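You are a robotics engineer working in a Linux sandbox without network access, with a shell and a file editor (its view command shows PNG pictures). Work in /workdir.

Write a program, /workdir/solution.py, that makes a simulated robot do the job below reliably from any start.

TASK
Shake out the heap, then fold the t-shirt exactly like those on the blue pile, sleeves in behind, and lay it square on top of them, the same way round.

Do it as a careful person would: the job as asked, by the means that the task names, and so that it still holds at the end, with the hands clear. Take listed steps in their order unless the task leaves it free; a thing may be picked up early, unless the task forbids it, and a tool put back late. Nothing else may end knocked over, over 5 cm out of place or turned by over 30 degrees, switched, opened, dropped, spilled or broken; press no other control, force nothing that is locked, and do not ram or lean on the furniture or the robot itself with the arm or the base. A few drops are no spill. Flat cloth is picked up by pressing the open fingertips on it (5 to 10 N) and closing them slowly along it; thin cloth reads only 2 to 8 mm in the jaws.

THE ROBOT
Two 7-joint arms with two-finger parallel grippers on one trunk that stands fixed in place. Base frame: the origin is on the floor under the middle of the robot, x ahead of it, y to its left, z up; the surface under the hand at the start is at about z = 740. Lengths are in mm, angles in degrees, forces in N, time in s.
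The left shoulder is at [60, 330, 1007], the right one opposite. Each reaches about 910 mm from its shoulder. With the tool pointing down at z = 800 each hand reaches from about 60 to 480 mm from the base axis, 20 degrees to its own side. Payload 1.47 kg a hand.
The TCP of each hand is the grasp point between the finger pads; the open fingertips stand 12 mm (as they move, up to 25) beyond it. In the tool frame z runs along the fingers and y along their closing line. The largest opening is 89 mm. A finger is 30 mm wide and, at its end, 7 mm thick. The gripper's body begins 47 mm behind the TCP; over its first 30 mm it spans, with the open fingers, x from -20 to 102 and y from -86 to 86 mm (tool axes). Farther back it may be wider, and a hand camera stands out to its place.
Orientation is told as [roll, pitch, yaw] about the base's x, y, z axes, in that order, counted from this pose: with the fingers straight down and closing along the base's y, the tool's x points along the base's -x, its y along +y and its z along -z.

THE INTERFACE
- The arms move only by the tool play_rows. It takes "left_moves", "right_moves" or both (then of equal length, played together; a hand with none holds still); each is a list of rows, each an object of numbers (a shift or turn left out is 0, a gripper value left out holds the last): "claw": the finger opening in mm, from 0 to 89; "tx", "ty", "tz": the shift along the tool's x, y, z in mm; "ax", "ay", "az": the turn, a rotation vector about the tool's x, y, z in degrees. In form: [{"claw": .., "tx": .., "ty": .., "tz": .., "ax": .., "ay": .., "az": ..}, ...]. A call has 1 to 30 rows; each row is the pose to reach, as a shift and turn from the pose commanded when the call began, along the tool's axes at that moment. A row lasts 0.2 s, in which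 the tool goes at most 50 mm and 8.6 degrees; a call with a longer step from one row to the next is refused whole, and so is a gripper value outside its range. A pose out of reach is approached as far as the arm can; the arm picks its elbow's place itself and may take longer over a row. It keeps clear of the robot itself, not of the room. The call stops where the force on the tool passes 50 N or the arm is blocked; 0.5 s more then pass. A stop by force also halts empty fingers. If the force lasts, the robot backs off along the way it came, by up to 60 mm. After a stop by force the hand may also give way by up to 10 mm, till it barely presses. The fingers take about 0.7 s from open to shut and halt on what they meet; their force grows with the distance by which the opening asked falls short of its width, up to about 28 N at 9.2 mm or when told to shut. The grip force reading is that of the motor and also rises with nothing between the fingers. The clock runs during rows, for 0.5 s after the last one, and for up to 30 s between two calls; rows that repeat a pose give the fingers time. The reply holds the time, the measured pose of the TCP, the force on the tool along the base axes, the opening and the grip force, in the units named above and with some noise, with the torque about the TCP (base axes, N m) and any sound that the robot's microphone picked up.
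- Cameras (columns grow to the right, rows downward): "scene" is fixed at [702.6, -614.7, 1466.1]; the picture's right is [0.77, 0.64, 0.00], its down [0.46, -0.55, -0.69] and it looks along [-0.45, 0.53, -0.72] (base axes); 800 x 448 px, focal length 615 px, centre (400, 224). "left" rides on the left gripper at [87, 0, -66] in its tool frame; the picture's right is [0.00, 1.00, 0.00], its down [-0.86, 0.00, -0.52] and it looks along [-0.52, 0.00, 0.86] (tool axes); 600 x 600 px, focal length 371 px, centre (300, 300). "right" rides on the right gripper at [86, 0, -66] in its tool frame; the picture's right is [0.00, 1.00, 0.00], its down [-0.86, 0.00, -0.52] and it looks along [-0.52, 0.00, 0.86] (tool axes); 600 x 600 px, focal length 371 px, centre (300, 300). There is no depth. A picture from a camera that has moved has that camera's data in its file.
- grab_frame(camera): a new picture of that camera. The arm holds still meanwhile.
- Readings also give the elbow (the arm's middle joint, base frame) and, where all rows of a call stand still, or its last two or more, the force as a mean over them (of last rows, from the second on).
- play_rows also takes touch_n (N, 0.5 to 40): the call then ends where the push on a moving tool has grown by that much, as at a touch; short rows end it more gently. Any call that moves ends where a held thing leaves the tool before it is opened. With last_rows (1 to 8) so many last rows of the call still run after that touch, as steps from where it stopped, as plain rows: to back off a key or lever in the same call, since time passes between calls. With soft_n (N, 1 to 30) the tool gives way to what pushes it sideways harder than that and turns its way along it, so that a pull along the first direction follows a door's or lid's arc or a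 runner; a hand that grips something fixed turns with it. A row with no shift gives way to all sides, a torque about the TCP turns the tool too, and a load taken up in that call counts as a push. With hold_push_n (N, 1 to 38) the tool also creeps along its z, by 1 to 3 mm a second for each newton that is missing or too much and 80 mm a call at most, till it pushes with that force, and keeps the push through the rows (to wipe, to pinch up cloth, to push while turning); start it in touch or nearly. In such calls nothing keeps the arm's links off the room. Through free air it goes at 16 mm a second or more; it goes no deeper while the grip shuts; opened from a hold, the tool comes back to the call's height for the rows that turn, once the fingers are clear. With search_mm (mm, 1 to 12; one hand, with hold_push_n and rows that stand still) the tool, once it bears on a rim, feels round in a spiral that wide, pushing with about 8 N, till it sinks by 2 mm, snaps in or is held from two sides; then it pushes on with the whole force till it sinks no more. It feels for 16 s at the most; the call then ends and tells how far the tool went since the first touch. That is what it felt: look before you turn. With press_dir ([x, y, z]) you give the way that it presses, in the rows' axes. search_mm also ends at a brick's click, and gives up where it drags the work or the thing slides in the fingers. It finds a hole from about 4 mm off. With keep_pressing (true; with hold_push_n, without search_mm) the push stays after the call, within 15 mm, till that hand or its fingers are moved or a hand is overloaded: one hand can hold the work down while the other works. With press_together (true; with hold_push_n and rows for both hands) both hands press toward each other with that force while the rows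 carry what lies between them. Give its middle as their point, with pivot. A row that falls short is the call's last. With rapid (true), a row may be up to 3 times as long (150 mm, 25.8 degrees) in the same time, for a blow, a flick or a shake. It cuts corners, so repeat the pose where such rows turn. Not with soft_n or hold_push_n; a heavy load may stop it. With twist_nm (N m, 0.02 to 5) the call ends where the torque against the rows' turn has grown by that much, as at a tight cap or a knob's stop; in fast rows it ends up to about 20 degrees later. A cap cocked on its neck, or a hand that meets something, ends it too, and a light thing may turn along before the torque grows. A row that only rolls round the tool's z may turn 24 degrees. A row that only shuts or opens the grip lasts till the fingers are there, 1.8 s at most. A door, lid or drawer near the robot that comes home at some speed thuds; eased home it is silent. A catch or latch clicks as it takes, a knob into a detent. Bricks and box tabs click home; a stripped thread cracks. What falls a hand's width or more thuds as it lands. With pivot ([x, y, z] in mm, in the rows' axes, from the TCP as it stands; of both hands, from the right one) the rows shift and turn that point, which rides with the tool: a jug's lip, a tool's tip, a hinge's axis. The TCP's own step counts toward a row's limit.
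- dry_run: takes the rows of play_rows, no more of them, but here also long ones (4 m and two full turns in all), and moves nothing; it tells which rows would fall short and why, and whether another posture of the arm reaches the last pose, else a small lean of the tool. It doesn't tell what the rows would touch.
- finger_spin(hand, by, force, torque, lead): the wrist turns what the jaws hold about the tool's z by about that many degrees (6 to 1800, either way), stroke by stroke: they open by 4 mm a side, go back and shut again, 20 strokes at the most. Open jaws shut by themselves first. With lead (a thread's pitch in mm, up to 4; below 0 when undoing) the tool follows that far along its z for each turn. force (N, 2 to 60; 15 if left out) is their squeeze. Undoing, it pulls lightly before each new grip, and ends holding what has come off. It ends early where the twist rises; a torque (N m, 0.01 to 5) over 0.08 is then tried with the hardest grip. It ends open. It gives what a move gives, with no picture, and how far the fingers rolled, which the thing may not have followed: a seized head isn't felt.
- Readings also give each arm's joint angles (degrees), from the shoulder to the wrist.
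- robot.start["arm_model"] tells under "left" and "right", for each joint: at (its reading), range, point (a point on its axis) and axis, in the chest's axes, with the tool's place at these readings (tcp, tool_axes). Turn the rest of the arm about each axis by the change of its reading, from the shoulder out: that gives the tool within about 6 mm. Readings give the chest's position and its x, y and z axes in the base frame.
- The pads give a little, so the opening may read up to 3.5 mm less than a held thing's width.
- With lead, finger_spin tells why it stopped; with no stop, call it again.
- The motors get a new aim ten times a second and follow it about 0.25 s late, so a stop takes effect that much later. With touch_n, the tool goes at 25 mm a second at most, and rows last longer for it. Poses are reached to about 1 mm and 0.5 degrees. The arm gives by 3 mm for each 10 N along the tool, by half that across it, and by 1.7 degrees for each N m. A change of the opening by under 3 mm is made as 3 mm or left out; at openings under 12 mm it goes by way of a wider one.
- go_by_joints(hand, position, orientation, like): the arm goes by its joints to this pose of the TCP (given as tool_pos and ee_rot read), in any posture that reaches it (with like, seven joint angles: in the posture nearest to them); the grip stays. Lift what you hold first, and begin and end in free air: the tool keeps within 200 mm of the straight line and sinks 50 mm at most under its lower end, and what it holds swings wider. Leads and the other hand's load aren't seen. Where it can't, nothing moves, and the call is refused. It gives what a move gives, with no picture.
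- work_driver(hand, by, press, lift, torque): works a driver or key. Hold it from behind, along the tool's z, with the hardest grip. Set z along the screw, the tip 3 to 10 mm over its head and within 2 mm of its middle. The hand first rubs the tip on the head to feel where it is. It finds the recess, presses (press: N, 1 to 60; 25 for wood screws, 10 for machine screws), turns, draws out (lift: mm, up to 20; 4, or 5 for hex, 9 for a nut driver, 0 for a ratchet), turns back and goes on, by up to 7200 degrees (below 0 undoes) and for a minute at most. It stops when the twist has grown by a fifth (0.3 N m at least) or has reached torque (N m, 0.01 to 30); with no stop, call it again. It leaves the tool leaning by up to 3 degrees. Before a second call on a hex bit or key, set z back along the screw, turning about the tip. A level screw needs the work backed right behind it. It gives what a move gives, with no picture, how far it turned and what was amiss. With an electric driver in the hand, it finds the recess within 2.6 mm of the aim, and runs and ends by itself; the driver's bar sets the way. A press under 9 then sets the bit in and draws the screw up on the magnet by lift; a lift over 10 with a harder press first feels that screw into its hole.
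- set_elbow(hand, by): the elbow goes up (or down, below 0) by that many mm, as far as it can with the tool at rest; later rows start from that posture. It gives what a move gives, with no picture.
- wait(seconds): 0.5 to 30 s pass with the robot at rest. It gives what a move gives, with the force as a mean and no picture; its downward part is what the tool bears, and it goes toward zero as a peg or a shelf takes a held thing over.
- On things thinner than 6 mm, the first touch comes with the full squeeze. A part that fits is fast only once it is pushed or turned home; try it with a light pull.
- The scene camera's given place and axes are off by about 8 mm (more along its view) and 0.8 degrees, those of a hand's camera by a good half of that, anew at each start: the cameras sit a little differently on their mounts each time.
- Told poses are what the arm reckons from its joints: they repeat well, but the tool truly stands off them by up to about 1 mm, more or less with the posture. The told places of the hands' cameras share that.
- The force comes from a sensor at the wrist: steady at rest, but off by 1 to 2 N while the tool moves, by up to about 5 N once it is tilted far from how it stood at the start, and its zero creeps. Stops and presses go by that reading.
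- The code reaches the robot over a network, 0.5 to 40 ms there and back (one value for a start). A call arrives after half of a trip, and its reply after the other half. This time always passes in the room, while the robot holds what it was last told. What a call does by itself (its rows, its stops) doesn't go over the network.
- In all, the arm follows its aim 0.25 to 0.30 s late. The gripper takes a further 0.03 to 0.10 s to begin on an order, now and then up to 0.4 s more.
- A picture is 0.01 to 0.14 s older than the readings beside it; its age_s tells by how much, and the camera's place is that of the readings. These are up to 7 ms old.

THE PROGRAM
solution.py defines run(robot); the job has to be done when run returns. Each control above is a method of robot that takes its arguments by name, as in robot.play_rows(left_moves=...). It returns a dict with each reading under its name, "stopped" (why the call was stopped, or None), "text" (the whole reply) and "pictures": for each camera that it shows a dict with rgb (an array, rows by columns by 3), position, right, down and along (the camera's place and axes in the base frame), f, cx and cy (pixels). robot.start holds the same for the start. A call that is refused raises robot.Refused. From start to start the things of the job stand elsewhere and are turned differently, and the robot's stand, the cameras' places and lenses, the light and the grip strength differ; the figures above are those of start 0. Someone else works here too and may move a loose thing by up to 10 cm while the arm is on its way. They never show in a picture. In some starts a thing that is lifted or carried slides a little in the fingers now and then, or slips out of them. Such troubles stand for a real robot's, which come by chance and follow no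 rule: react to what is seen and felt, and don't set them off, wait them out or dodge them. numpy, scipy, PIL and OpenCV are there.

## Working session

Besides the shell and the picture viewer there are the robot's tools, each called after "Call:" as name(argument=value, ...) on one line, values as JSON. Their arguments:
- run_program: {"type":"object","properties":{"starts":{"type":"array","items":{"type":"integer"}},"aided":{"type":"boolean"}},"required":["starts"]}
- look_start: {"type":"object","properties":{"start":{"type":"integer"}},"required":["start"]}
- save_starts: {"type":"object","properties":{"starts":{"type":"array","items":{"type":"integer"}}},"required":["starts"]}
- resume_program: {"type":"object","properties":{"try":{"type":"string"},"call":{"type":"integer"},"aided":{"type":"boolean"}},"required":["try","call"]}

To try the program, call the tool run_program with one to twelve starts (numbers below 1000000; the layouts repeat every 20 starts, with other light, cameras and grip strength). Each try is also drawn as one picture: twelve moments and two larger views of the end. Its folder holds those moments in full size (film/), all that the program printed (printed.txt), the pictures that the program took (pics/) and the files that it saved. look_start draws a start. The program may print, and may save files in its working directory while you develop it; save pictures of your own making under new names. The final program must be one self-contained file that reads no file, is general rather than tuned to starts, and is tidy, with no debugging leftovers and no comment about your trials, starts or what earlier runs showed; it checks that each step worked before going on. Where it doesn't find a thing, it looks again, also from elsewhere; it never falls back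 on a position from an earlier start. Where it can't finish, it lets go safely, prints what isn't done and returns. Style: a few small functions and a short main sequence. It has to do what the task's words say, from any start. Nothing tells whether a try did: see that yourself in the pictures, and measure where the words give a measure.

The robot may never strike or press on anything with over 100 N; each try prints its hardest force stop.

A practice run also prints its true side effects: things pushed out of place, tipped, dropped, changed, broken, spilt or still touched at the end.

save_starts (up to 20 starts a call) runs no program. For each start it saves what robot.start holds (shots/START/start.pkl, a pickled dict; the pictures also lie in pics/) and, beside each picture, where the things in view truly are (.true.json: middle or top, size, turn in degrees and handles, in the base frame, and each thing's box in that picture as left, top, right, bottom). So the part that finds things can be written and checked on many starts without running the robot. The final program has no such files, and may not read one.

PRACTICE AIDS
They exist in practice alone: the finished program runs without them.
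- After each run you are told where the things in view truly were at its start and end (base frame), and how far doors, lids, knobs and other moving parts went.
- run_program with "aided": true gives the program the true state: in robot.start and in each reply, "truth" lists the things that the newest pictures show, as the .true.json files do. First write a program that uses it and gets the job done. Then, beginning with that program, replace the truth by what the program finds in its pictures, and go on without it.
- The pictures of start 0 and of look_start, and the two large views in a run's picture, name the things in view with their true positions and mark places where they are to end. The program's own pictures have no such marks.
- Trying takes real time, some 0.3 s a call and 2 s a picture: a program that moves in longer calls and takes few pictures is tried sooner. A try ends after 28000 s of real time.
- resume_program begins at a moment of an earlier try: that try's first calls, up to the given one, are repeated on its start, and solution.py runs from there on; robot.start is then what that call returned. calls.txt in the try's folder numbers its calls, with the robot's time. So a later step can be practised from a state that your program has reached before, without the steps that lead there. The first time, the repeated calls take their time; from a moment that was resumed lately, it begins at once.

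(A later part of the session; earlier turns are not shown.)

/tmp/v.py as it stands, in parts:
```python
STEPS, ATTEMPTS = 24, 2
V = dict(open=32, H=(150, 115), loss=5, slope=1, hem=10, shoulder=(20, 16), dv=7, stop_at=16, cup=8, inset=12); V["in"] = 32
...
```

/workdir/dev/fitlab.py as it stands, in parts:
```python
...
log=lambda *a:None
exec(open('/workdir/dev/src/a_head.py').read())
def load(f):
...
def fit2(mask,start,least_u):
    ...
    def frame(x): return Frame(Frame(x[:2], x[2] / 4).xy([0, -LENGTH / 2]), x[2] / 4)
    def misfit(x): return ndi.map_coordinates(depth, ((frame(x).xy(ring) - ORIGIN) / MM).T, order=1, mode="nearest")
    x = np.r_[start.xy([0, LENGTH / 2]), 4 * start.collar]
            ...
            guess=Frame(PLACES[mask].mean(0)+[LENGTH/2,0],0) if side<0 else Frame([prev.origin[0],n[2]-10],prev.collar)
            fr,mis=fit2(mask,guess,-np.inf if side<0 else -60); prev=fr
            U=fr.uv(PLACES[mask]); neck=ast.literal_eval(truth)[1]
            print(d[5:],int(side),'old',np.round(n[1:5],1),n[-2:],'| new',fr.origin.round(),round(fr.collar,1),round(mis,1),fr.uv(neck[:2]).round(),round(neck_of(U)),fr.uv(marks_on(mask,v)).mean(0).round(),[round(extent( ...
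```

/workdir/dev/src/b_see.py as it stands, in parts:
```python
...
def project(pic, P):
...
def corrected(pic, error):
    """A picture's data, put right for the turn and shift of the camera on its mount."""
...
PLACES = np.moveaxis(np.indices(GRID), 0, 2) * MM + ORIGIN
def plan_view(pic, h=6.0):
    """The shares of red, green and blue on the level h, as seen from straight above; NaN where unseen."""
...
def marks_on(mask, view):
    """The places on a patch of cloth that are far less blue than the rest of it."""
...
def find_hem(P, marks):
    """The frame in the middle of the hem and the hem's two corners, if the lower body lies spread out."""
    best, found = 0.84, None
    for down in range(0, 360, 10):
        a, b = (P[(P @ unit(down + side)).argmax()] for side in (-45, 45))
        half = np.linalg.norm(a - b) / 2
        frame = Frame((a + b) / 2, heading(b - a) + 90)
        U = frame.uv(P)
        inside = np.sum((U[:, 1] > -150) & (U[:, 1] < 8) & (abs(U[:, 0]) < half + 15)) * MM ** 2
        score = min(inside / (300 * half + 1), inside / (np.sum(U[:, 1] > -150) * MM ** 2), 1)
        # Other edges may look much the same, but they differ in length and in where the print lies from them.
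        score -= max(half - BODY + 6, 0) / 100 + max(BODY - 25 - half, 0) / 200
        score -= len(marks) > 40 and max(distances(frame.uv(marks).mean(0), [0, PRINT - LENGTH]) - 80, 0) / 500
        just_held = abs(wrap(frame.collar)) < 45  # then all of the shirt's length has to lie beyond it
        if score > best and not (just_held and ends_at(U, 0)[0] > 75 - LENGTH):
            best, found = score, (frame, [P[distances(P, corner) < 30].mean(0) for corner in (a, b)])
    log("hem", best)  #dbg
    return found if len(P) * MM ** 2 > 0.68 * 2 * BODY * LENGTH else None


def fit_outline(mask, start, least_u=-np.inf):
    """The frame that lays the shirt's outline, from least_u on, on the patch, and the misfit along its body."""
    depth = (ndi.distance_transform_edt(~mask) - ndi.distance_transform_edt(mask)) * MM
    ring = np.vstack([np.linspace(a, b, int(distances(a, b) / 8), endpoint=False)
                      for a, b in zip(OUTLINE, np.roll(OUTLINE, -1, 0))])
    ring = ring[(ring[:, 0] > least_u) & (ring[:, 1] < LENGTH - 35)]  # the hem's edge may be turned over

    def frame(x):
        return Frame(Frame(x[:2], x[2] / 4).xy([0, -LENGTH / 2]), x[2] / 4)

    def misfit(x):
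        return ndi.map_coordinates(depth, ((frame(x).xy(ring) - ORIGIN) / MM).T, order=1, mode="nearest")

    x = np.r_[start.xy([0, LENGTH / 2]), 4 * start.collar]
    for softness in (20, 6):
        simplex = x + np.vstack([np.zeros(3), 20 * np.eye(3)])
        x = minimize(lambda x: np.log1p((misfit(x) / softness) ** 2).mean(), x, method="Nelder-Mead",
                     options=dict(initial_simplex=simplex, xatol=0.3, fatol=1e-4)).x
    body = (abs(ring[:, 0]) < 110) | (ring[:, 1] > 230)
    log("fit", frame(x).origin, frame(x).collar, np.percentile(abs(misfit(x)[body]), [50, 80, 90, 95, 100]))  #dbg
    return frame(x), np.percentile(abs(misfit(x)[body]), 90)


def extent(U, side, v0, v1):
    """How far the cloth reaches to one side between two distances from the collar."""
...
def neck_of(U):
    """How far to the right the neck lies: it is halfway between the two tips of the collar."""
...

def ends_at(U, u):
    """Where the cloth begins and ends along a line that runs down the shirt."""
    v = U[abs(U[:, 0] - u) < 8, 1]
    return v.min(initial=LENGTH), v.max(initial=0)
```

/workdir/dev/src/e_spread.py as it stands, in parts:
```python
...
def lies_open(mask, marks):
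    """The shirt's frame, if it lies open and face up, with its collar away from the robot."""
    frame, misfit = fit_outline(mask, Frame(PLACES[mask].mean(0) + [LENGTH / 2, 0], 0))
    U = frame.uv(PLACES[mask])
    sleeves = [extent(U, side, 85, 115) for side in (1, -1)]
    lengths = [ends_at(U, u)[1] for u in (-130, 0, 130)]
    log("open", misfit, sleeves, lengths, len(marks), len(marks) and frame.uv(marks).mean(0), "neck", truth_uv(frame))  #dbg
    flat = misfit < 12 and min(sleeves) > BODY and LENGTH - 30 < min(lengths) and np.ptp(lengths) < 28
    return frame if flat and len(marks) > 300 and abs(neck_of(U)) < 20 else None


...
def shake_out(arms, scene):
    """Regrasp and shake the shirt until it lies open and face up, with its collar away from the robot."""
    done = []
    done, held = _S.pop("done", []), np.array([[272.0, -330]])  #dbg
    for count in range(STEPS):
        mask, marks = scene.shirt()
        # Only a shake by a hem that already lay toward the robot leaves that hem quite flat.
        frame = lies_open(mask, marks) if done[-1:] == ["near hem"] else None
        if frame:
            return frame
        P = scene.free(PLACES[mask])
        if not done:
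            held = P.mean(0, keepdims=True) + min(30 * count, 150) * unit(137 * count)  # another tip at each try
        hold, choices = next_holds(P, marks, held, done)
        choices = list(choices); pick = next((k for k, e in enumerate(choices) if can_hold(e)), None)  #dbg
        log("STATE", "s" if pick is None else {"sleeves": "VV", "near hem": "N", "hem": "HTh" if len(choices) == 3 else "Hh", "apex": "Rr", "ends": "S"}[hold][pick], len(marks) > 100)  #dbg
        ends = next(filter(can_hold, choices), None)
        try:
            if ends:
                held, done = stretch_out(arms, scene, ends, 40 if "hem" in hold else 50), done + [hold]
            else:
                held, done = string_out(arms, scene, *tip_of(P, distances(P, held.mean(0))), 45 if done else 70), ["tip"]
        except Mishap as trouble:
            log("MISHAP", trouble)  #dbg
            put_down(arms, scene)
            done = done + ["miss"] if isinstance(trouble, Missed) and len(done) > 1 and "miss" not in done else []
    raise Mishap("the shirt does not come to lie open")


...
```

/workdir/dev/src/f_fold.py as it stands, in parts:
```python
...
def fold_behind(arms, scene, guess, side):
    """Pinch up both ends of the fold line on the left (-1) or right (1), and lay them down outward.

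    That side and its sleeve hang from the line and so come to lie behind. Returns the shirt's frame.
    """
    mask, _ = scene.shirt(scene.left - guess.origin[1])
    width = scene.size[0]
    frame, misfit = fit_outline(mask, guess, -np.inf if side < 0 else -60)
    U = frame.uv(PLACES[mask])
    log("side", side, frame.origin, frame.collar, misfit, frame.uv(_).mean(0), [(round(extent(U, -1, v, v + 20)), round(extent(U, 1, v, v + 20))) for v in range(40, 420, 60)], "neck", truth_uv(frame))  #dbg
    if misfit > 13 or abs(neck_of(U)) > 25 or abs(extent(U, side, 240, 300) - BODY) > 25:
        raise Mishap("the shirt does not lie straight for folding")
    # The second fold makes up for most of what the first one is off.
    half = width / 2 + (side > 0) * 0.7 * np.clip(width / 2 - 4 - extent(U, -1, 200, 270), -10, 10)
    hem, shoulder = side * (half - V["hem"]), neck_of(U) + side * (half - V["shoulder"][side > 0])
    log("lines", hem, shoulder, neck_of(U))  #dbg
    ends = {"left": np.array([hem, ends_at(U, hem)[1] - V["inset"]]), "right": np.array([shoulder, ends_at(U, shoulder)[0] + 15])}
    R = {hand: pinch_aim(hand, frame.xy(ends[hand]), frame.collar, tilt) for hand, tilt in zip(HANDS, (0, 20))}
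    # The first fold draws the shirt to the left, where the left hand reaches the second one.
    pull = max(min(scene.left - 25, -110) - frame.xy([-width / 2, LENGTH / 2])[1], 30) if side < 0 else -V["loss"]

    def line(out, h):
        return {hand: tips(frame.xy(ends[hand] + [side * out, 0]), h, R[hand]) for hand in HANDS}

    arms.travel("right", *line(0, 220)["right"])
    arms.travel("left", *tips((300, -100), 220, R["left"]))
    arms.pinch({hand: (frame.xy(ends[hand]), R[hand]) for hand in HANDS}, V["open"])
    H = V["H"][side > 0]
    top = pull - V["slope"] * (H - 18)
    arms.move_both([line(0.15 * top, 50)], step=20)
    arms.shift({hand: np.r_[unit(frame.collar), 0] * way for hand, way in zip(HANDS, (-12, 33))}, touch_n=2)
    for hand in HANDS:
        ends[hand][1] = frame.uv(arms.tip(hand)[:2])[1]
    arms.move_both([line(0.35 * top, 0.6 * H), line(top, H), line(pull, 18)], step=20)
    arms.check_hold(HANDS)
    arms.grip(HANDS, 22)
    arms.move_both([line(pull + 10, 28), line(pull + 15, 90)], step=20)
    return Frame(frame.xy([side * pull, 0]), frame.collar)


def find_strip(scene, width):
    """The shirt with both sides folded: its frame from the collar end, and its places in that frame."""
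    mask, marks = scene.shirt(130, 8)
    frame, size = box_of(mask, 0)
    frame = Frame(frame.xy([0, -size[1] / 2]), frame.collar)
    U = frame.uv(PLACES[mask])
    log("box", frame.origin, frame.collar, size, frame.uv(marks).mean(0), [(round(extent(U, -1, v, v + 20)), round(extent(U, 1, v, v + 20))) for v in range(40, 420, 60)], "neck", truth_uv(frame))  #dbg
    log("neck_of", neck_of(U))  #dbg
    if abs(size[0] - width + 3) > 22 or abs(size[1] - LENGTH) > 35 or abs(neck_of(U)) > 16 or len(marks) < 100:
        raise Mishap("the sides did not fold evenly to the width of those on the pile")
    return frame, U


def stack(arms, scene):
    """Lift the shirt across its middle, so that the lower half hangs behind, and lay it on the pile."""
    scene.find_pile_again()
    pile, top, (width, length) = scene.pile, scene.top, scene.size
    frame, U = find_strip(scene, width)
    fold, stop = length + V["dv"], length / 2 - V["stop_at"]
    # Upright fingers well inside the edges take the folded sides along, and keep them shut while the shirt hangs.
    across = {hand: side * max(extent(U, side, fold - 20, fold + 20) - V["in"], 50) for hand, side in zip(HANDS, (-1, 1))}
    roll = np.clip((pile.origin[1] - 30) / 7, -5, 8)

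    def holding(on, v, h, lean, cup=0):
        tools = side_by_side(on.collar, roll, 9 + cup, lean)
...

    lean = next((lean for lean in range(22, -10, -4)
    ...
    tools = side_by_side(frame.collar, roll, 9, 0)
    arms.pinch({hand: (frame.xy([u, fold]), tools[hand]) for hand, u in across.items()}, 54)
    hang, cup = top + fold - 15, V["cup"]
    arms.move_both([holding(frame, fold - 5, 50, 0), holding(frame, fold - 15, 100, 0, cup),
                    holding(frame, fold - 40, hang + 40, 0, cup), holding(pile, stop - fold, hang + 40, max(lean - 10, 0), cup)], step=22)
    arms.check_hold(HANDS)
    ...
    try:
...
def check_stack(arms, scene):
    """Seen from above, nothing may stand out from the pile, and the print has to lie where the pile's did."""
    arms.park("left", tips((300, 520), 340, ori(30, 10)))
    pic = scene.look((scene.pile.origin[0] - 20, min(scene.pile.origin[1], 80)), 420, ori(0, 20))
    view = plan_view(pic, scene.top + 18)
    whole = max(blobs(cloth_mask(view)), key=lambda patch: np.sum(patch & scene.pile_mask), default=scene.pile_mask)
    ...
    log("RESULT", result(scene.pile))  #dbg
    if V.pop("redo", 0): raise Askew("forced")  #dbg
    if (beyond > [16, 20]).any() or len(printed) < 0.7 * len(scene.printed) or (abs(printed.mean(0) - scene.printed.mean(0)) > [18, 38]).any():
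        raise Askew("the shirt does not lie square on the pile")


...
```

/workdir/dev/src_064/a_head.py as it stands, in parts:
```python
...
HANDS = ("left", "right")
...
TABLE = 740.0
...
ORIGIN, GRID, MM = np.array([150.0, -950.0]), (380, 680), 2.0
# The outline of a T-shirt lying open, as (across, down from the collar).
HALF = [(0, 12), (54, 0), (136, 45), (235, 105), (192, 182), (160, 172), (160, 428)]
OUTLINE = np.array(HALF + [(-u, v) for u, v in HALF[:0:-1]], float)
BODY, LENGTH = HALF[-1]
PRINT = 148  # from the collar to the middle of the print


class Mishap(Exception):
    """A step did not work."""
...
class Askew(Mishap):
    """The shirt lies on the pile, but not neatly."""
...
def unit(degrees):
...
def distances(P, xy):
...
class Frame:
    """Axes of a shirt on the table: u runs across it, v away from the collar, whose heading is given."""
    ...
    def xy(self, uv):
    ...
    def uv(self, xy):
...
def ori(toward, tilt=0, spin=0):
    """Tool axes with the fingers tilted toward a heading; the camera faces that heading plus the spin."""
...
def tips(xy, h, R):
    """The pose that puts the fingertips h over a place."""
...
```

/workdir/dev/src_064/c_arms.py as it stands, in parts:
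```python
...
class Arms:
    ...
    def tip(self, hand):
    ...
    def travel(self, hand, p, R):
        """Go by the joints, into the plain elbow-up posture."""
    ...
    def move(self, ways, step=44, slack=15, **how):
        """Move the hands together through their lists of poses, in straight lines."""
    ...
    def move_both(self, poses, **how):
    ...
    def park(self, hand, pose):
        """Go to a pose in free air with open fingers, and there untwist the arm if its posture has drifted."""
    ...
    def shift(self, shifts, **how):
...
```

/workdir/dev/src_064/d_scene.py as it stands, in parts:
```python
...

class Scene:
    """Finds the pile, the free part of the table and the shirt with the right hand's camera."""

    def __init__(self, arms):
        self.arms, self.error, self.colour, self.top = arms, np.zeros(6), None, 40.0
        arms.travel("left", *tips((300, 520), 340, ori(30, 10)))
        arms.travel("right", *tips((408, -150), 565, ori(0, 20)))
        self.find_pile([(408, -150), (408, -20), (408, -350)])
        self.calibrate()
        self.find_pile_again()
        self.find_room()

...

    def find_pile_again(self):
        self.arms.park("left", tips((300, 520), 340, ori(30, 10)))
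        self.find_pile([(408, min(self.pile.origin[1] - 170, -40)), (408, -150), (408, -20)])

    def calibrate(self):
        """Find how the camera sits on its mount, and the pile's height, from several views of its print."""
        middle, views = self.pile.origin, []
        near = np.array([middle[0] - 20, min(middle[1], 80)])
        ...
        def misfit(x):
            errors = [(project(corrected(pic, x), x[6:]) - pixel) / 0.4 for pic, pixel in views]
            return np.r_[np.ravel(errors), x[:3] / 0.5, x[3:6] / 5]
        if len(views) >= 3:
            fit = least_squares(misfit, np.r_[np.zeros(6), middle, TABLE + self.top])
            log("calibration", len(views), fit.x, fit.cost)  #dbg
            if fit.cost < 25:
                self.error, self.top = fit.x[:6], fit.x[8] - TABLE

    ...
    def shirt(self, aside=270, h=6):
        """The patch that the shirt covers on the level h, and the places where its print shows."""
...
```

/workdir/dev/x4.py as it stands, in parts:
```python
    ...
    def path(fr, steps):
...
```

```bash
cd /workdir; sed -i "s#exec(open('/workdir/dev/src/a_head.py').read())#exec(open('/workdir/dev/src/a_head.py').read()+open('/workdir/dev/src/b_see.py').read())#" dev/fitlab.py; python3 dev/fitlab.py
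```

```text
064_start80 -1 old [ 668.6 -335.2   -3.6    6.7] [17.0, 3.0] | new [ 667. -347.] -5.8 6.9 [6. 2.] 5 [-11. 152.] [182, 197, 160, 159] [154, 157, 159]
064_start80 1 old [ 686.1 -210.6   -5.9    7.7] [13.0, 4.0] | new [ 685. -204.] -4.7 6.5 [19.  3.] 13 [  1. 156.] [85, 90, 91, 83] [160, 160, 161]
064_start81 -1 old [ 669.6 -325.8   -1.7    6.1] [14.0, 5.0] | new [ 669. -331.] -2.8 5.6 [9. 4.] 5 [-10. 149.] [164, 189, 159, 157] [158, 158, 158]
064_start81 1 old [ 676.  -196.5   -1.2    3.1] [5.0, 9.0] | new [ 675. -195.] -1.0 2.8 [6. 8.] 2 [ -4. 152.] [96, 96, 97, 91] [161, 158, 160]
064_start82 -1 old [ 674.2 -303.    -0.7    5.6] [7.0, 12.0] | new [ 672. -309.] -1.8 5.8 [ 2. 10.] 0 [ -9. 148.] [180, 178, 157, 159] [155, 155, 158]
064_start82 1 old [ 684.6 -149.7    5.6   13.6] [47.0, 12.0] | new [ 684. -190.] -1.3 11.4 [8. 7.] 9 [ -3. 144.] [84, 86, 88, 85] [147, 159, 163]
064_start84 -1 old [ 679.8 -308.    -2.3    9.3] [-11.0, 10.0] | new [ 674. -303.] -1.5 6.3 [-6.  5.] -5 [  4. 145.] [196, 159, 156, 163] [161, 159, 159]
064_start84 1 old [ 689.5 -202.2   -4.     3.7] [-7.0, 5.0] | new [ 689. -196.] -3.0 3.3 [-1.  4.] -1 [  3. 140.] [76, 80, 81, 80] [160, 160, 159]
064_start85 -1 old [ 668.1 -316.7   -2.4    4.1] [5.0, 5.0] | new [ 666. -318.] -2.7 5.0 [3. 3.] 1 [ -4. 155.] [181, 186, 157, 160] [158, 157, 159]
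064_start85 1 old [ 700.2 -194.7   -2.1    3.9] [6.0, 4.0] | new [ 700. -190.] -1.2 3.9 [11.  4.] 9 [ -0. 154.] [81, 83, 89, 88] [159, 160, 160]
064_start86 -1 old [ 6.793e+02 -3.016e+02 -2.000e-01  5.700e+00] [-4.0, 10.0] | new [ 678. -302.] -0.3 5.8 [-4.  9.] -6 [  4. 155.] [182, 171, 157, 160] [159, 156, 154]
064_start86 1 old [ 686.8 -192.    -1.6    7.2] [-10.0, 6.0] | new [ 687. -173.] 1.5 3.4 [8. 7.] 2 [  9. 157.] [82, 86, 84, 80] [161, 159, 159]
064_start88 -1 old [ 667.4 -321.7   -1.2   10.1] [4.0, 8.0] | new [ 666. -327.] -2.3 8.9 [-0.  7.] 0 [ -7. 152.] [180, 188, 158, 159] [151, 152, 154]
064_start88 1 old [ 689.7 -194.5   -1.7    4.3] [7.0, 8.0] | new [ 690. -195.] -1.7 4.5 [7. 8.] 6 [ -2. 155.] [86, 94, 96, 93] [157, 159, 159]
064_start89 -1 old [ 6.773e+02 -3.278e+02 -2.000e-01  4.900e+00] [5.0, 10.0] | new [ 675. -326.] 0.1 4.7 [7. 8.] 7 [  2. 143.] [195, 177, 159, 157] [157, 157, 161]
064_start89 1 old [ 6.711e+02 -1.878e+02 -5.000e-01  6.900e+00] [1.0, 13.0] | new [ 669. -186.] -0.2 6.6 [ 3. 11.] 8 [  7. 136.] [82, 82, 83, 81] [159, 159, 159]
064_start94 -1 old [ 6.709e+02 -3.086e+02 -6.000e-01  3.800e+00] [3.0, 11.0] | new [ 670. -307.] -0.4 4.2 [ 4. 10.] 4 [ -1. 145.] [187, 194, 157, 158] [158, 157, 158]
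064_start94 1 old [ 672.2 -201.8   -2.5    8.7] [-11.0, 12.0] | new [ 669. -188.] -0.3 6.0 [2. 8.] 3 [  3. 143.] [84, 88, 89, 89] [159, 159, 161]
065_start102 -1 old [ 674.9 -309.9   -2.1    4.6] [-0.0, 13.0] | new [ 673. -312.] -2.5 4.9 [-2. 11.] -3 [ -3. 145.] [180, 177, 156, 160] [158, 158, 158]
065_start102 1 old [ 694.8 -204.6   -4.3    4.3] [-0.0, 6.0] | new [ 696. -196.] -2.9 4.4 [8. 6.] 10 [ -0. 146.] [75, 81, 86, 83] [156, 160, 161]
065_start103 -1 old [ 6.677e+02 -3.797e+02  2.000e-01  4.700e+00] [1.0, 11.0] | new [ 667. -378.] 0.4 4.4 [ 3. 10.] -2 [  3. 145.] [162, 161, 158, 160] [159, 158, 156]
065_start103 1 old [ 670.5 -256.6   -3.6   11.6] [-13.0, 13.0] | new [ 665. -252.] -3.0 7.5 [-9.  8.] -8 [  2. 143.] [91, 86, 80, 78] [163, 159, 159]
065_start108 -1 old [ 6.687e+02 -2.988e+02  6.000e-01  4.800e+00] [1.0, 12.0] | new [ 667. -301.] 0.1 4.3 [-1. 10.] -2 [  3. 146.] [177, 199, 156, 160] [158, 158, 156]
065_start108 1 old [ 677.9 -192.4   -1.2    4.4] [-3.0, 12.0] | new [ 675. -193.] -1.4 3.4 [-4.  9.] 1 [  2. 141.] [75, 79, 80, 79] [159, 159, 159]
065_start109 -1 old [ 672.6 -312.    -0.9    5.6] [-5.0, 10.0] | new [ 670. -310.] -0.6 4.3 [-3.  7.] -2 [  5. 144.] [167, 164, 159, 162] [158, 159, 158]
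065_start109 1 old [ 684.1 -197.7   -2.9    7.2] [-10.0, 8.0] | new [ 682. -189.] -1.3 4.3 [-2.  5.] -2 [  4. 140.] [79, 81, 83, 80] [160, 160, 156]
065_start109 -1 old [ 6.726e+02 -3.305e+02 -6.000e-01  6.600e+00] [6.0, 10.0] | new [ 669. -332.] -0.9 4.3 [4. 6.] 3 [ -1. 148.] [187, 178, 160, 158] [159, 159, 158]
065_start109 1 old [ 683.9 -164.2    4.9   16.4] [29.0, 15.0] | new [ 677. -192.] -0.5 6.1 [2. 6.] 4 [  0. 147.] [86, 91, 88, 81] [160, 158, 159]
065_start110 -1 old [ 6.774e+02 -3.243e+02 -5.000e-01  6.600e+00] [-8.0, 11.0] | new [ 675. -320.] 0.2 3.8 [-4.  9.] -5 [  4. 145.] [204, 167, 157, 160] [159, 159, 156]
065_start110 1 old [ 6.766e+02 -1.885e+02 -2.000e-01  8.400e+00] [-10.0, 14.0] | new [ 673. -179.] 1.5 4.8 [-1. 10.] -2 [  5. 143.] [81, 81, 84, 87] [161, 159, 159]
065_start111 -1 old [ 669.7 -293.6    1.     4.2] [1.0, 9.0] | new [ 668. -296.] 0.5 4.1 [-1.  7.] -2 [  6. 144.] [173, 181, 156, 159] [158, 157, 159]
065_start111 1 old [ 673.1 -198.1   -0.8    7.5] [-11.0, 12.0] | new [ 669. -188.] 0.8 5.4 [-1.  8.] -1 [  7. 143.] [81, 83, 86, 86] [159, 160, 159]
065_start111 -1 old [ 659.6 -313.4   -0.7    6.4] [5.0, 10.0] | new [ 657. -315.] -1.0 6.7 [4. 7.] 4 [  3. 141.] [175, 172, 158, 158] [154, 155, 156]
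065_start111 1 old [ 676.1 -166.1    4.1   18.3] [32.0, 19.0] | new [ 669. -196.] -1.8 5.9 [3. 9.] 8 [  8. 143.] [78, 79, 82, 78] [159, 160, 160]
065_start112 -1 old [ 6.634e+02 -3.130e+02  3.000e-01  1.120e+01] [3.0, 10.0] | new [ 662. -316.] -0.7 8.8 [-0.  9.] 2 [ -3. 139.] [165, 182, 157, 154] [153, 151, 152]
065_start112 1 old [ 664.9 -195.    -2.3    9.4] [-3.0, 17.0] | new [ 659. -193.] -2.2 7.1 [-2. 11.] 1 [  4. 140.] [79, 79, 79, 75] [160, 159, 160]
065_start113 -1 old [ 749.3 -296.9    1.4    7.2] [-0.0, 13.0] | new [ 746. -297.] 1.2 6.5 [-0. 10.] -1 [ -1. 142.] [187, 184, 155, 157] [157, 153, 155]
065_start113 1 old [ 760.8 -195.3   -2.6    7.2] [-7.0, 14.0] | new [ 757. -189.] -1.6 4.9 [-1. 10.] 1 [  1. 138.] [81, 79, 78, 76] [161, 158, 160]
065_start113 -1 old [ 742.4 -292.3    3.     4.8] [-4.0, 9.0] | new [ 740. -290.] 3.5 5.1 [-1.  7.] -1 [  6. 143.] [199, 162, 157, 160] [159, 158, 159]
065_start113 1 old [ 763.  -181.6    2.1    3.8] [-5.0, 7.0] | new [ 763. -174.] 3.5 3.2 [3. 7.] 2 [  4. 146.] [77, 85, 89, 87] [159, 160, 157]
065_start114 -1 old [ 677.5 -299.2    2.4    5.2] [5.0, 12.0] | new [ 675. -301.] 2.0 4.6 [4. 9.] 0 [ -3. 145.] [186, 183, 157, 157] [157, 157, 158]
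065_start114 1 old [ 675.8 -190.1    1.     7.9] [-10.0, 15.0] | new [ 671. -183.] 2.1 6.5 [-4. 10.] -4 [ -0. 141.] [82, 86, 85, 82] [159, 159, 162]
065_start115 -1 old [ 666.4 -315.4   -2.7    4.4] [-7.0, 11.0] | new [ 666. -315.] -2.6 4.3 [-6. 10.] -5 [  3. 148.] [174, 182, 159, 159] [160, 158, 155]
065_start115 1 old [ 697.  -201.    -3.4    4. ] [-2.0, 8.0] | new [ 697. -195.] -2.4 3.1 [5. 8.] 6 [  5. 147.] [70, 74, 76, 79] [159, 161, 158]
065_start117 -1 old [ 6.724e+02 -3.532e+02 -4.000e-01  4.700e+00] [6.0, 10.0] | new [ 671. -355.] -0.7 4.1 [4. 8.] 6 [  0. 146.] [194, 187, 160, 156] [160, 159, 160]
065_start117 1 old [ 680.7 -228.4   -5.6    9.1] [-12.0, 21.0] | new [ 678. -214.] -3.2 9.3 [ 1. 17.] 7 [ 10. 128.] [74, 79, 80, 83] [159, 160, 160]
065_start117 -1 old [ 674.2 -359.4   -2.5    3.5] [-2.0, 10.0] | new [ 673. -361.] -2.8 3.6 [-3.  9.] -2 [  0. 150.] [181, 201, 159, 158] [160, 159, 158]
065_start117 1 old [ 687.7 -226.    -3.2    6.7] [-6.0, 10.0] | new [ 686. -222.] -2.6 4.5 [-3.  8.] -2 [ -2. 152.] [81, 80, 82, 81] [161, 158, 160]
065_start119 -1 old [ 6.730e+02 -3.158e+02 -2.000e-01  3.600e+00] [3.0, 11.0] | new [ 671. -316.] -0.2 4.1 [3. 9.] 5 [  3. 144.] [168, 171, 157, 159] [159, 159, 159]
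065_start119 1 old [ 677.7 -197.9   -1.9    7.3] [-6.0, 14.0] | new [ 674. -193.] -1.1 5.9 [-2. 10.] 1 [  4. 142.] [82, 84, 85, 81] [160, 159, 161]
```

```bash
cd /workdir; cp -r dev/src dev/src_065; python3 - <<'E'
import re
def sub(f,a,b):
    p='/workdir/dev/src/'+f; s=open(p).read(); assert s.count(a)==1,(f,a,s.count(a)); open(p,'w').write(s.replace(a,b))
sub('a_head.py','''# The outline of a T-shirt lying open, as (across, down from the collar).
HALF = [(0, 12), (54, 0), (136, 45), (235, 105), (192, 182), (160, 172), (160, 428)]
OUTLINE = np.array(HALF + [(-u, v) for u, v in HALF[:0:-1]], float)
BODY, LENGTH = HALF[-1]
PRINT = 148  # from the collar to the middle of the print
''','''# A T-shirt lying open: half its width, its length, and the way from its collar to the middle of its print.
BODY, LENGTH, PRINT = 160, 428, 148
# The edges that always lie true (neck, shoulders and sides, not sleeves or hem), as (across, down from the collar).
EDGES = [((0, 12), (54, 0)), ((54, 0), (136, 45)), ((BODY, 200), (BODY, LENGTH - 35))]
OUTLINE = np.vstack([np.linspace(a, b, int(np.hypot(*np.subtract(a, b)) / 8)) * [side, 1] for a, b in EDGES for side in (1, -1)])
ATTEMPTS, SHAKES = 5, 32
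''')
sub('b_see.py' if 'def fit_outline' in open('/workdir/dev/src/b_see.py').read() else 'a_head.py','''    """The frame that lays the shirt's outline, from least_u on, on the patch, and the misfit along its body."""
    depth = (ndi.distance_transform_edt(~mask) - ndi.distance_transform_edt(mask)) * MM
    ring = np.vstack([np.linspace(a, b, int(distances(a, b) / 8), endpoint=False)
                      for a, b in zip(OUTLINE, np.roll(OUTLINE, -1, 0))])
    ring = ring[(ring[:, 0] > least_u) & (ring[:, 1] < LENGTH - 35)]  # the hem's edge may be turned over
''','''    """The frame that lays the shirt's outline, from least_u on, on the patch, and its misfit."""
    depth = (ndi.distance_transform_edt(~mask) - ndi.distance_transform_edt(mask)) * MM
    outline = OUTLINE[OUTLINE[:, 0] > least_u]
''')
sub('b_see.py','frame(x).xy(ring)','frame(x).xy(outline)')
sub('b_see.py','''    body = (abs(ring[:, 0]) < 110) | (ring[:, 1] > 230)
    log("fit", frame(x).origin, frame(x).collar, np.percentile(abs(misfit(x)[body]), [50, 80, 90, 95, 100]))  #dbg
    return frame(x), np.percentile(abs(misfit(x)[body]), 90)
''','''    log("fit", frame(x).origin, frame(x).collar, np.percentile(abs(misfit(x)), [50, 80, 90, 95, 100]))  #dbg
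    return frame(x), np.percentile(abs(misfit(x)), 90)
''')
sub('b_see.py','''def ends_at(U, u):''','''def centred(frame, mask, marks):
    """Whether the neck and the print lie where they belong in a shirt's frame."""
    return (len(marks) > 300 and abs(neck_of(frame.uv(PLACES[mask]))) < 16
            and distances(frame.uv(marks).mean(0), [0, PRINT]) < 20)


def ends_at(U, u):''')
sub('e_spread.py','return frame if flat and len(marks) > 300 and abs(neck_of(U)) < 20 else None','return frame if flat and centred(frame, mask, marks) else None')
sub('e_spread.py','range(STEPS)','range(SHAKES)')
# the pile's height by touch
sub('d_scene.py','''        self.calibrate()
''','''        self.feel_top()
        self.calibrate()
''')
sub('d_scene.py','''    def find_pile_again(self):
        self.arms.park("left", tips((300, 520), 340, ori(30, 10)))
''','''    def find_pile_again(self):
        self.arms.park("left", LEFT_ASIDE)
''')
sub('d_scene.py','''arms.travel("left", *tips((300, 520), 340, ori(30, 10)))''','''arms.travel("left", *LEFT_ASIDE)''')
sub('d_scene.py','''class Scene:
''','''LEFT_ASIDE = tips((300, 520), 340, ori(30, 10))


class Scene:
''')
sub('d_scene.py','''    def calibrate(self):
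        """Find how the camera sits on its mount, and the pile's height, from several views of its print."""
''','''    def feel_top(self):
        """Find the pile's height by a light touch on its middle."""
        above, near, inside = (tips(self.pile.origin, h, ori(0, 10)) for h in (240, 100, 5))
        self.arms.move({"left": [above, near]}, claw=0)
        self.arms.move({"left": [inside]}, touch_n=2)
        self.top = self.arms.tip("left")[2]
        log("TOP", self.top)  #dbg
        self.arms.move({"left": [above]})
        self.arms.park("left", LEFT_ASIDE)
        if not 15 < self.top < 90:
            raise Mishap("the pile was not felt where it was seen")

    def calibrate(self):
        """Find how the camera sits on its mount from several views of the pile's print."""
''')
sub('d_scene.py','project(corrected(pic, x), x[6:]) - pixel','project(corrected(pic, x), np.r_[x[6:], TABLE + self.top]) - pixel')
sub('d_scene.py','np.r_[np.zeros(6), middle, TABLE + self.top])','np.r_[np.zeros(6), middle])')
sub('d_scene.py','self.error, self.top = fit.x[:6], fit.x[8] - TABLE','self.error = fit.x[:6]')
# folding
f='f_fold.py'
sub(f,'mask, _ = scene.shirt(scene.left - guess.origin[1])','mask, marks = scene.shirt(scene.left - guess.origin[1])')
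sub(f,'frame.uv(_).mean(0)','frame.uv(marks).mean(0)')
sub(f,'if misfit > 13 or abs(neck_of(U)) > 25 or abs(extent(U, side, 240, 300) - BODY) > 25:','if misfit > 13 or not centred(frame, mask, marks) or abs(extent(U, side, 240, 300) - BODY) > 25:')
sub(f,'''side * (half - V["hem"]), neck_of(U) + side * (half - V["shoulder"][side > 0])''','''side * (half - 10), neck_of(U) + side * (half - (20 if side < 0 else 16))''')
sub(f,'V["inset"]','12'); sub(f,'-V["loss"]','-5'); sub(f,'V["open"]','32')
sub(f,'''    H = V["H"][side > 0]
    top = pull - V["slope"] * (H - 18)
    arms.move_both([line(0.15 * top, 50)], step=20)
''','''    height = 150 if side < 0 else 115
    inward = pull - (height - 18)
    arms.move_both([line(0.15 * inward, 50)], step=20)
''')
sub(f,'''    arms.shift({hand: np.r_[unit(frame.collar), 0] * way for hand, way in zip(HANDS, (-12, 33))}, touch_n=2)
''','''    arms.shift({hand: np.r_[unit(frame.collar), 0] * way for hand, way in zip(HANDS, (-12, 33))}, touch_n=2)  # till taut
''')
sub(f,'[line(0.35 * top, 0.6 * H), line(top, H), line(pull, 18)]','[line(0.35 * inward, 0.6 * height), line(inward, height), line(pull, 18)]')
sub(f,'or abs(neck_of(U)) > 16 or len(marks) < 100:','or not centred(frame, mask, marks):')
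sub(f,'''    pile, top, (width, length) = scene.pile, scene.top, scene.size
''','''    top, (width, length) = scene.top - 3, scene.size
    pile = Frame(scene.pile.xy([-4, -3]), scene.pile.collar + 2)  # the hanging collar trails to the right of the hands
''')
sub(f,'length + V["dv"], length / 2 - V["stop_at"]','length + 7, length / 2 - 16'); sub(f,'V["in"]','32')
sub(f,'''hang, cup = top + fold - 15, V["cup"]''','''hang, cup, rise = top + fold - 15, 8, max(fold - 40, frame.origin[0] - 500)''')
sub(f,'holding(frame, fold - 40, hang + 40, 0, cup)','holding(frame, rise, hang + 40, 0, cup)')
sub(f,'arms.park("left", tips((300, 520), 340, ori(30, 10)))','arms.park("left", LEFT_ASIDE)')
sub(f,'plan_view(pic, scene.top + 18)','plan_view(pic, scene.top + 15)')
sub(f,'(beyond > [16, 20]).any()','(beyond > [15, 18]).any()')
sub(f,'> [18, 38]).any()','> [16, 34]).any()')
sub(f,'''    if V.pop("redo", 0): raise Askew("forced")  #dbg
''','')
E
grep -n 'V\[' dev/src/*.py; python3 dev/build.py; python3 - <<'E'
import sys; sys.path.insert(0,'/workdir/dev')
import re,glob
exec(open('/workdir/dev/fitlab.py').read().replace("fr,mis=fit2(","fr,mis=fit_outline(").replace("print(d[5:],","print(centred(fr,mask,marks_on(mask,v)),len(marks_on(mask,v)),d[5:],").replace("'old',np.round(n[1:5],1),n[-2:],'| new',",""))
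E
```

```text
833 lines
True 1473 064_start80 -1 [ 667. -346.] -5.7 7.3 [6. 1.] 6 [-11. 151.] [182, 197, 160, 160] [154, 157, 158]
True 1488 064_start80 1 [ 685. -203.] -4.5 6.7 [20.  2.] 14 [  2. 155.] [84, 90, 91, 83] [160, 160, 161]
True 1445 064_start81 -1 [ 668. -333.] -3.1 5.6 [7. 4.] 3 [-11. 148.] [165, 190, 159, 157] [158, 158, 158]
True 1427 064_start81 1 [ 675. -195.] -0.9 3.0 [7. 8.] 2 [ -3. 152.] [96, 96, 97, 91] [161, 158, 160]
True 1467 064_start82 -1 [ 672. -307.] -1.5 5.6 [ 3. 10.] 2 [ -8. 148.] [179, 177, 156, 159] [155, 155, 157]
True 1502 064_start82 1 [ 684. -188.] -1.0 10.2 [10.  7.] 11 [ -2. 144.] [83, 86, 88, 86] [148, 159, 162]
True 1504 064_start84 -1 [ 675. -305.] -1.9 6.1 [-8.  5.] -7 [  3. 145.] [197, 160, 157, 163] [160, 159, 159]
True 1548 064_start84 1 [ 689. -196.] -3.0 3.6 [-1.  4.] 0 [  3. 140.] [76, 79, 81, 80] [161, 160, 159]
True 1465 064_start85 -1 [ 667. -317.] -2.5 5.4 [5. 4.] 2 [ -3. 155.] [179, 185, 157, 160] [158, 158, 159]
True 1489 064_start85 1 [ 700. -191.] -1.4 4.0 [10.  4.] 8 [ -1. 154.] [82, 83, 89, 88] [159, 160, 160]
True 1409 064_start86 -1 [ 679. -300.] 0.0 5.5 [-2. 10.] -7 [  4. 156.] [180, 171, 157, 161] [159, 155, 153]
True 1463 064_start86 1 [ 687. -173.] 1.5 4.4 [9. 6.] 2 [  9. 157.] [81, 86, 84, 80] [161, 159, 159]
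True 1474 064_start88 -1 [ 667. -325.] -2.0 9.1 [1. 8.] 2 [ -6. 152.] [178, 187, 158, 159] [151, 152, 153]
True 1476 064_start88 1 [ 690. -193.] -1.5 4.8 [8. 8.] 8 [ -1. 155.] [85, 93, 96, 93] [157, 160, 159]
True 1431 064_start89 -1 [ 675. -327.] -0.1 4.9 [6. 8.] 8 [  1. 143.] [195, 177, 159, 157] [157, 157, 161]
True 1386 064_start89 1 [ 669. -185.] 0.0 7.1 [ 4. 11.] 6 [  7. 137.] [81, 81, 83, 81] [159, 159, 159]
True 1489 064_start94 -1 [ 670. -310.] -0.8 4.2 [ 1. 10.] 1 [ -3. 145.] [187, 195, 158, 158] [158, 157, 158]
True 1449 064_start94 1 [ 669. -189.] -0.4 6.6 [1. 8.] 3 [  3. 143.] [85, 88, 89, 89] [158, 159, 161]
True 1530 065_start102 -1 [ 673. -309.] -2.1 5.6 [ 0. 11.] 0 [ -2. 145.] [178, 175, 156, 161] [159, 158, 158]
True 1516 065_start102 1 [ 696. -195.] -2.7 4.1 [9. 6.] 11 [  0. 146.] [74, 81, 86, 83] [156, 160, 161]
True 1429 065_start103 -1 [ 667. -380.] -0.0 4.5 [ 1. 10.] -1 [  2. 145.] [162, 164, 157, 159] [159, 159, 157]
True 1403 065_start103 1 [ 665. -247.] -2.1 6.5 [-4.  7.] -3 [  5. 143.] [87, 83, 79, 79] [164, 159, 158]
True 1505 065_start108 -1 [ 667. -302.] 0.1 4.4 [-2. 10.] -3 [  2. 147.] [178, 200, 156, 160] [158, 158, 156]
True 1451 065_start108 1 [ 677. -191.] -1.1 3.6 [-2. 11.] 3 [  3. 143.] [74, 78, 80, 80] [159, 159, 158]
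True 1551 065_start109 -1 [ 671. -312.] -1.0 5.1 [-5.  8.] -4 [  3. 144.] [169, 165, 160, 161] [158, 160, 159]
True 1501 065_start109 1 [ 683. -188.] -1.1 4.6 [-1.  6.] -1 [  5. 140.] [79, 81, 83, 81] [161, 160, 156]
True 1542 065_start109 -1 [ 669. -332.] -0.9 5.1 [4. 6.] 3 [ -1. 149.] [185, 178, 160, 158] [160, 159, 158]
True 1510 065_start109 1 [ 677. -195.] -0.9 5.9 [-1.  6.] 1 [ -1. 147.] [88, 92, 89, 81] [159, 158, 160]
True 1458 065_start110 -1 [ 675. -320.] 0.2 3.9 [-4.  9.] -5 [  4. 145.] [204, 167, 157, 160] [159, 159, 156]
True 1428 065_start110 1 [ 673. -181.] 1.2 5.3 [-3. 10.] -4 [  4. 143.] [82, 82, 85, 87] [161, 159, 159]
True 1502 065_start111 -1 [ 668. -296.] 0.5 4.3 [-1.  7.] -2 [  6. 145.] [173, 181, 156, 159] [158, 158, 159]
True 1492 065_start111 1 [ 669. -189.] 0.6 6.1 [-2.  8.] -2 [  6. 143.] [82, 83, 86, 85] [159, 160, 159]
True 1482 065_start111 -1 [ 657. -319.] -1.9 7.0 [-0.  7.] 0 [  1. 141.] [176, 173, 158, 156] [153, 156, 159]
True 1453 065_start111 1 [ 668. -197.] -1.9 5.9 [3. 9.] 7 [  8. 142.] [78, 79, 82, 78] [159, 160, 160]
True 1506 065_start112 -1 [ 663. -315.] -0.2 10.4 [ 1. 10.] 3 [ -3. 139.] [165, 183, 158, 156] [151, 150, 150]
True 1500 065_start112 1 [ 660. -192.] -2.0 7.3 [-1. 12.] 2 [  4. 140.] [78, 79, 79, 75] [160, 159, 161]
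True 1484 065_start113 -1 [ 746. -297.] 1.2 6.7 [ 0. 10.] -1 [ -1. 142.] [186, 184, 155, 157] [157, 153, 155]
True 1475 065_start113 1 [ 757. -189.] -1.6 5.2 [-1. 10.] 1 [  1. 137.] [81, 79, 78, 77] [161, 158, 160]
True 1452 065_start113 -1 [ 740. -289.] 3.5 5.5 [-1.  7.] 0 [  7. 143.] [199, 161, 157, 160] [159, 159, 159]
True 1468 065_start113 1 [ 763. -176.] 3.0 3.4 [0. 7.] 0 [  2. 146.] [79, 86, 89, 87] [158, 161, 158]
True 1485 065_start114 -1 [ 675. -304.] 1.5 5.1 [1. 9.] -3 [ -4. 145.] [186, 184, 157, 156] [157, 156, 160]
True 1432 065_start114 1 [ 672. -180.] 2.7 6.7 [-1. 11.] -1 [  1. 141.] [80, 85, 85, 83] [160, 158, 161]
True 1500 065_start115 -1 [ 666. -315.] -2.8 4.6 [-7. 10.] -5 [  3. 148.] [174, 182, 159, 159] [160, 158, 156]
True 1528 065_start115 1 [ 697. -197.] -2.9 3.3 [2. 8.] 4 [  4. 147.] [72, 75, 76, 78] [158, 161, 159]
True 1546 065_start117 -1 [ 670. -355.] -0.7 4.1 [4. 8.] 6 [  0. 145.] [194, 187, 160, 157] [160, 159, 160]
False 1410 065_start117 1 [ 677. -215.] -3.4 9.4 [ 0. 16.] 6 [  9. 126.] [75, 79, 81, 82] [157, 160, 161]
True 1572 065_start117 -1 [ 673. -361.] -2.8 3.8 [-3.  9.] -2 [  0. 150.] [181, 201, 159, 158] [161, 159, 158]
True 1640 065_start117 1 [ 685. -221.] -2.3 4.0 [-1.  7.] -1 [ -1. 152.] [80, 80, 82, 81] [161, 158, 159]
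True 1575 065_start119 -1 [ 672. -317.] -0.4 4.4 [ 2. 10.] 4 [  3. 145.] [168, 172, 157, 158] [159, 159, 160]
True 1543 065_start119 1 [ 675. -192.] -0.9 5.9 [-1. 11.] 2 [  4. 143.] [81, 83, 84, 82] [160, 159, 160]
```

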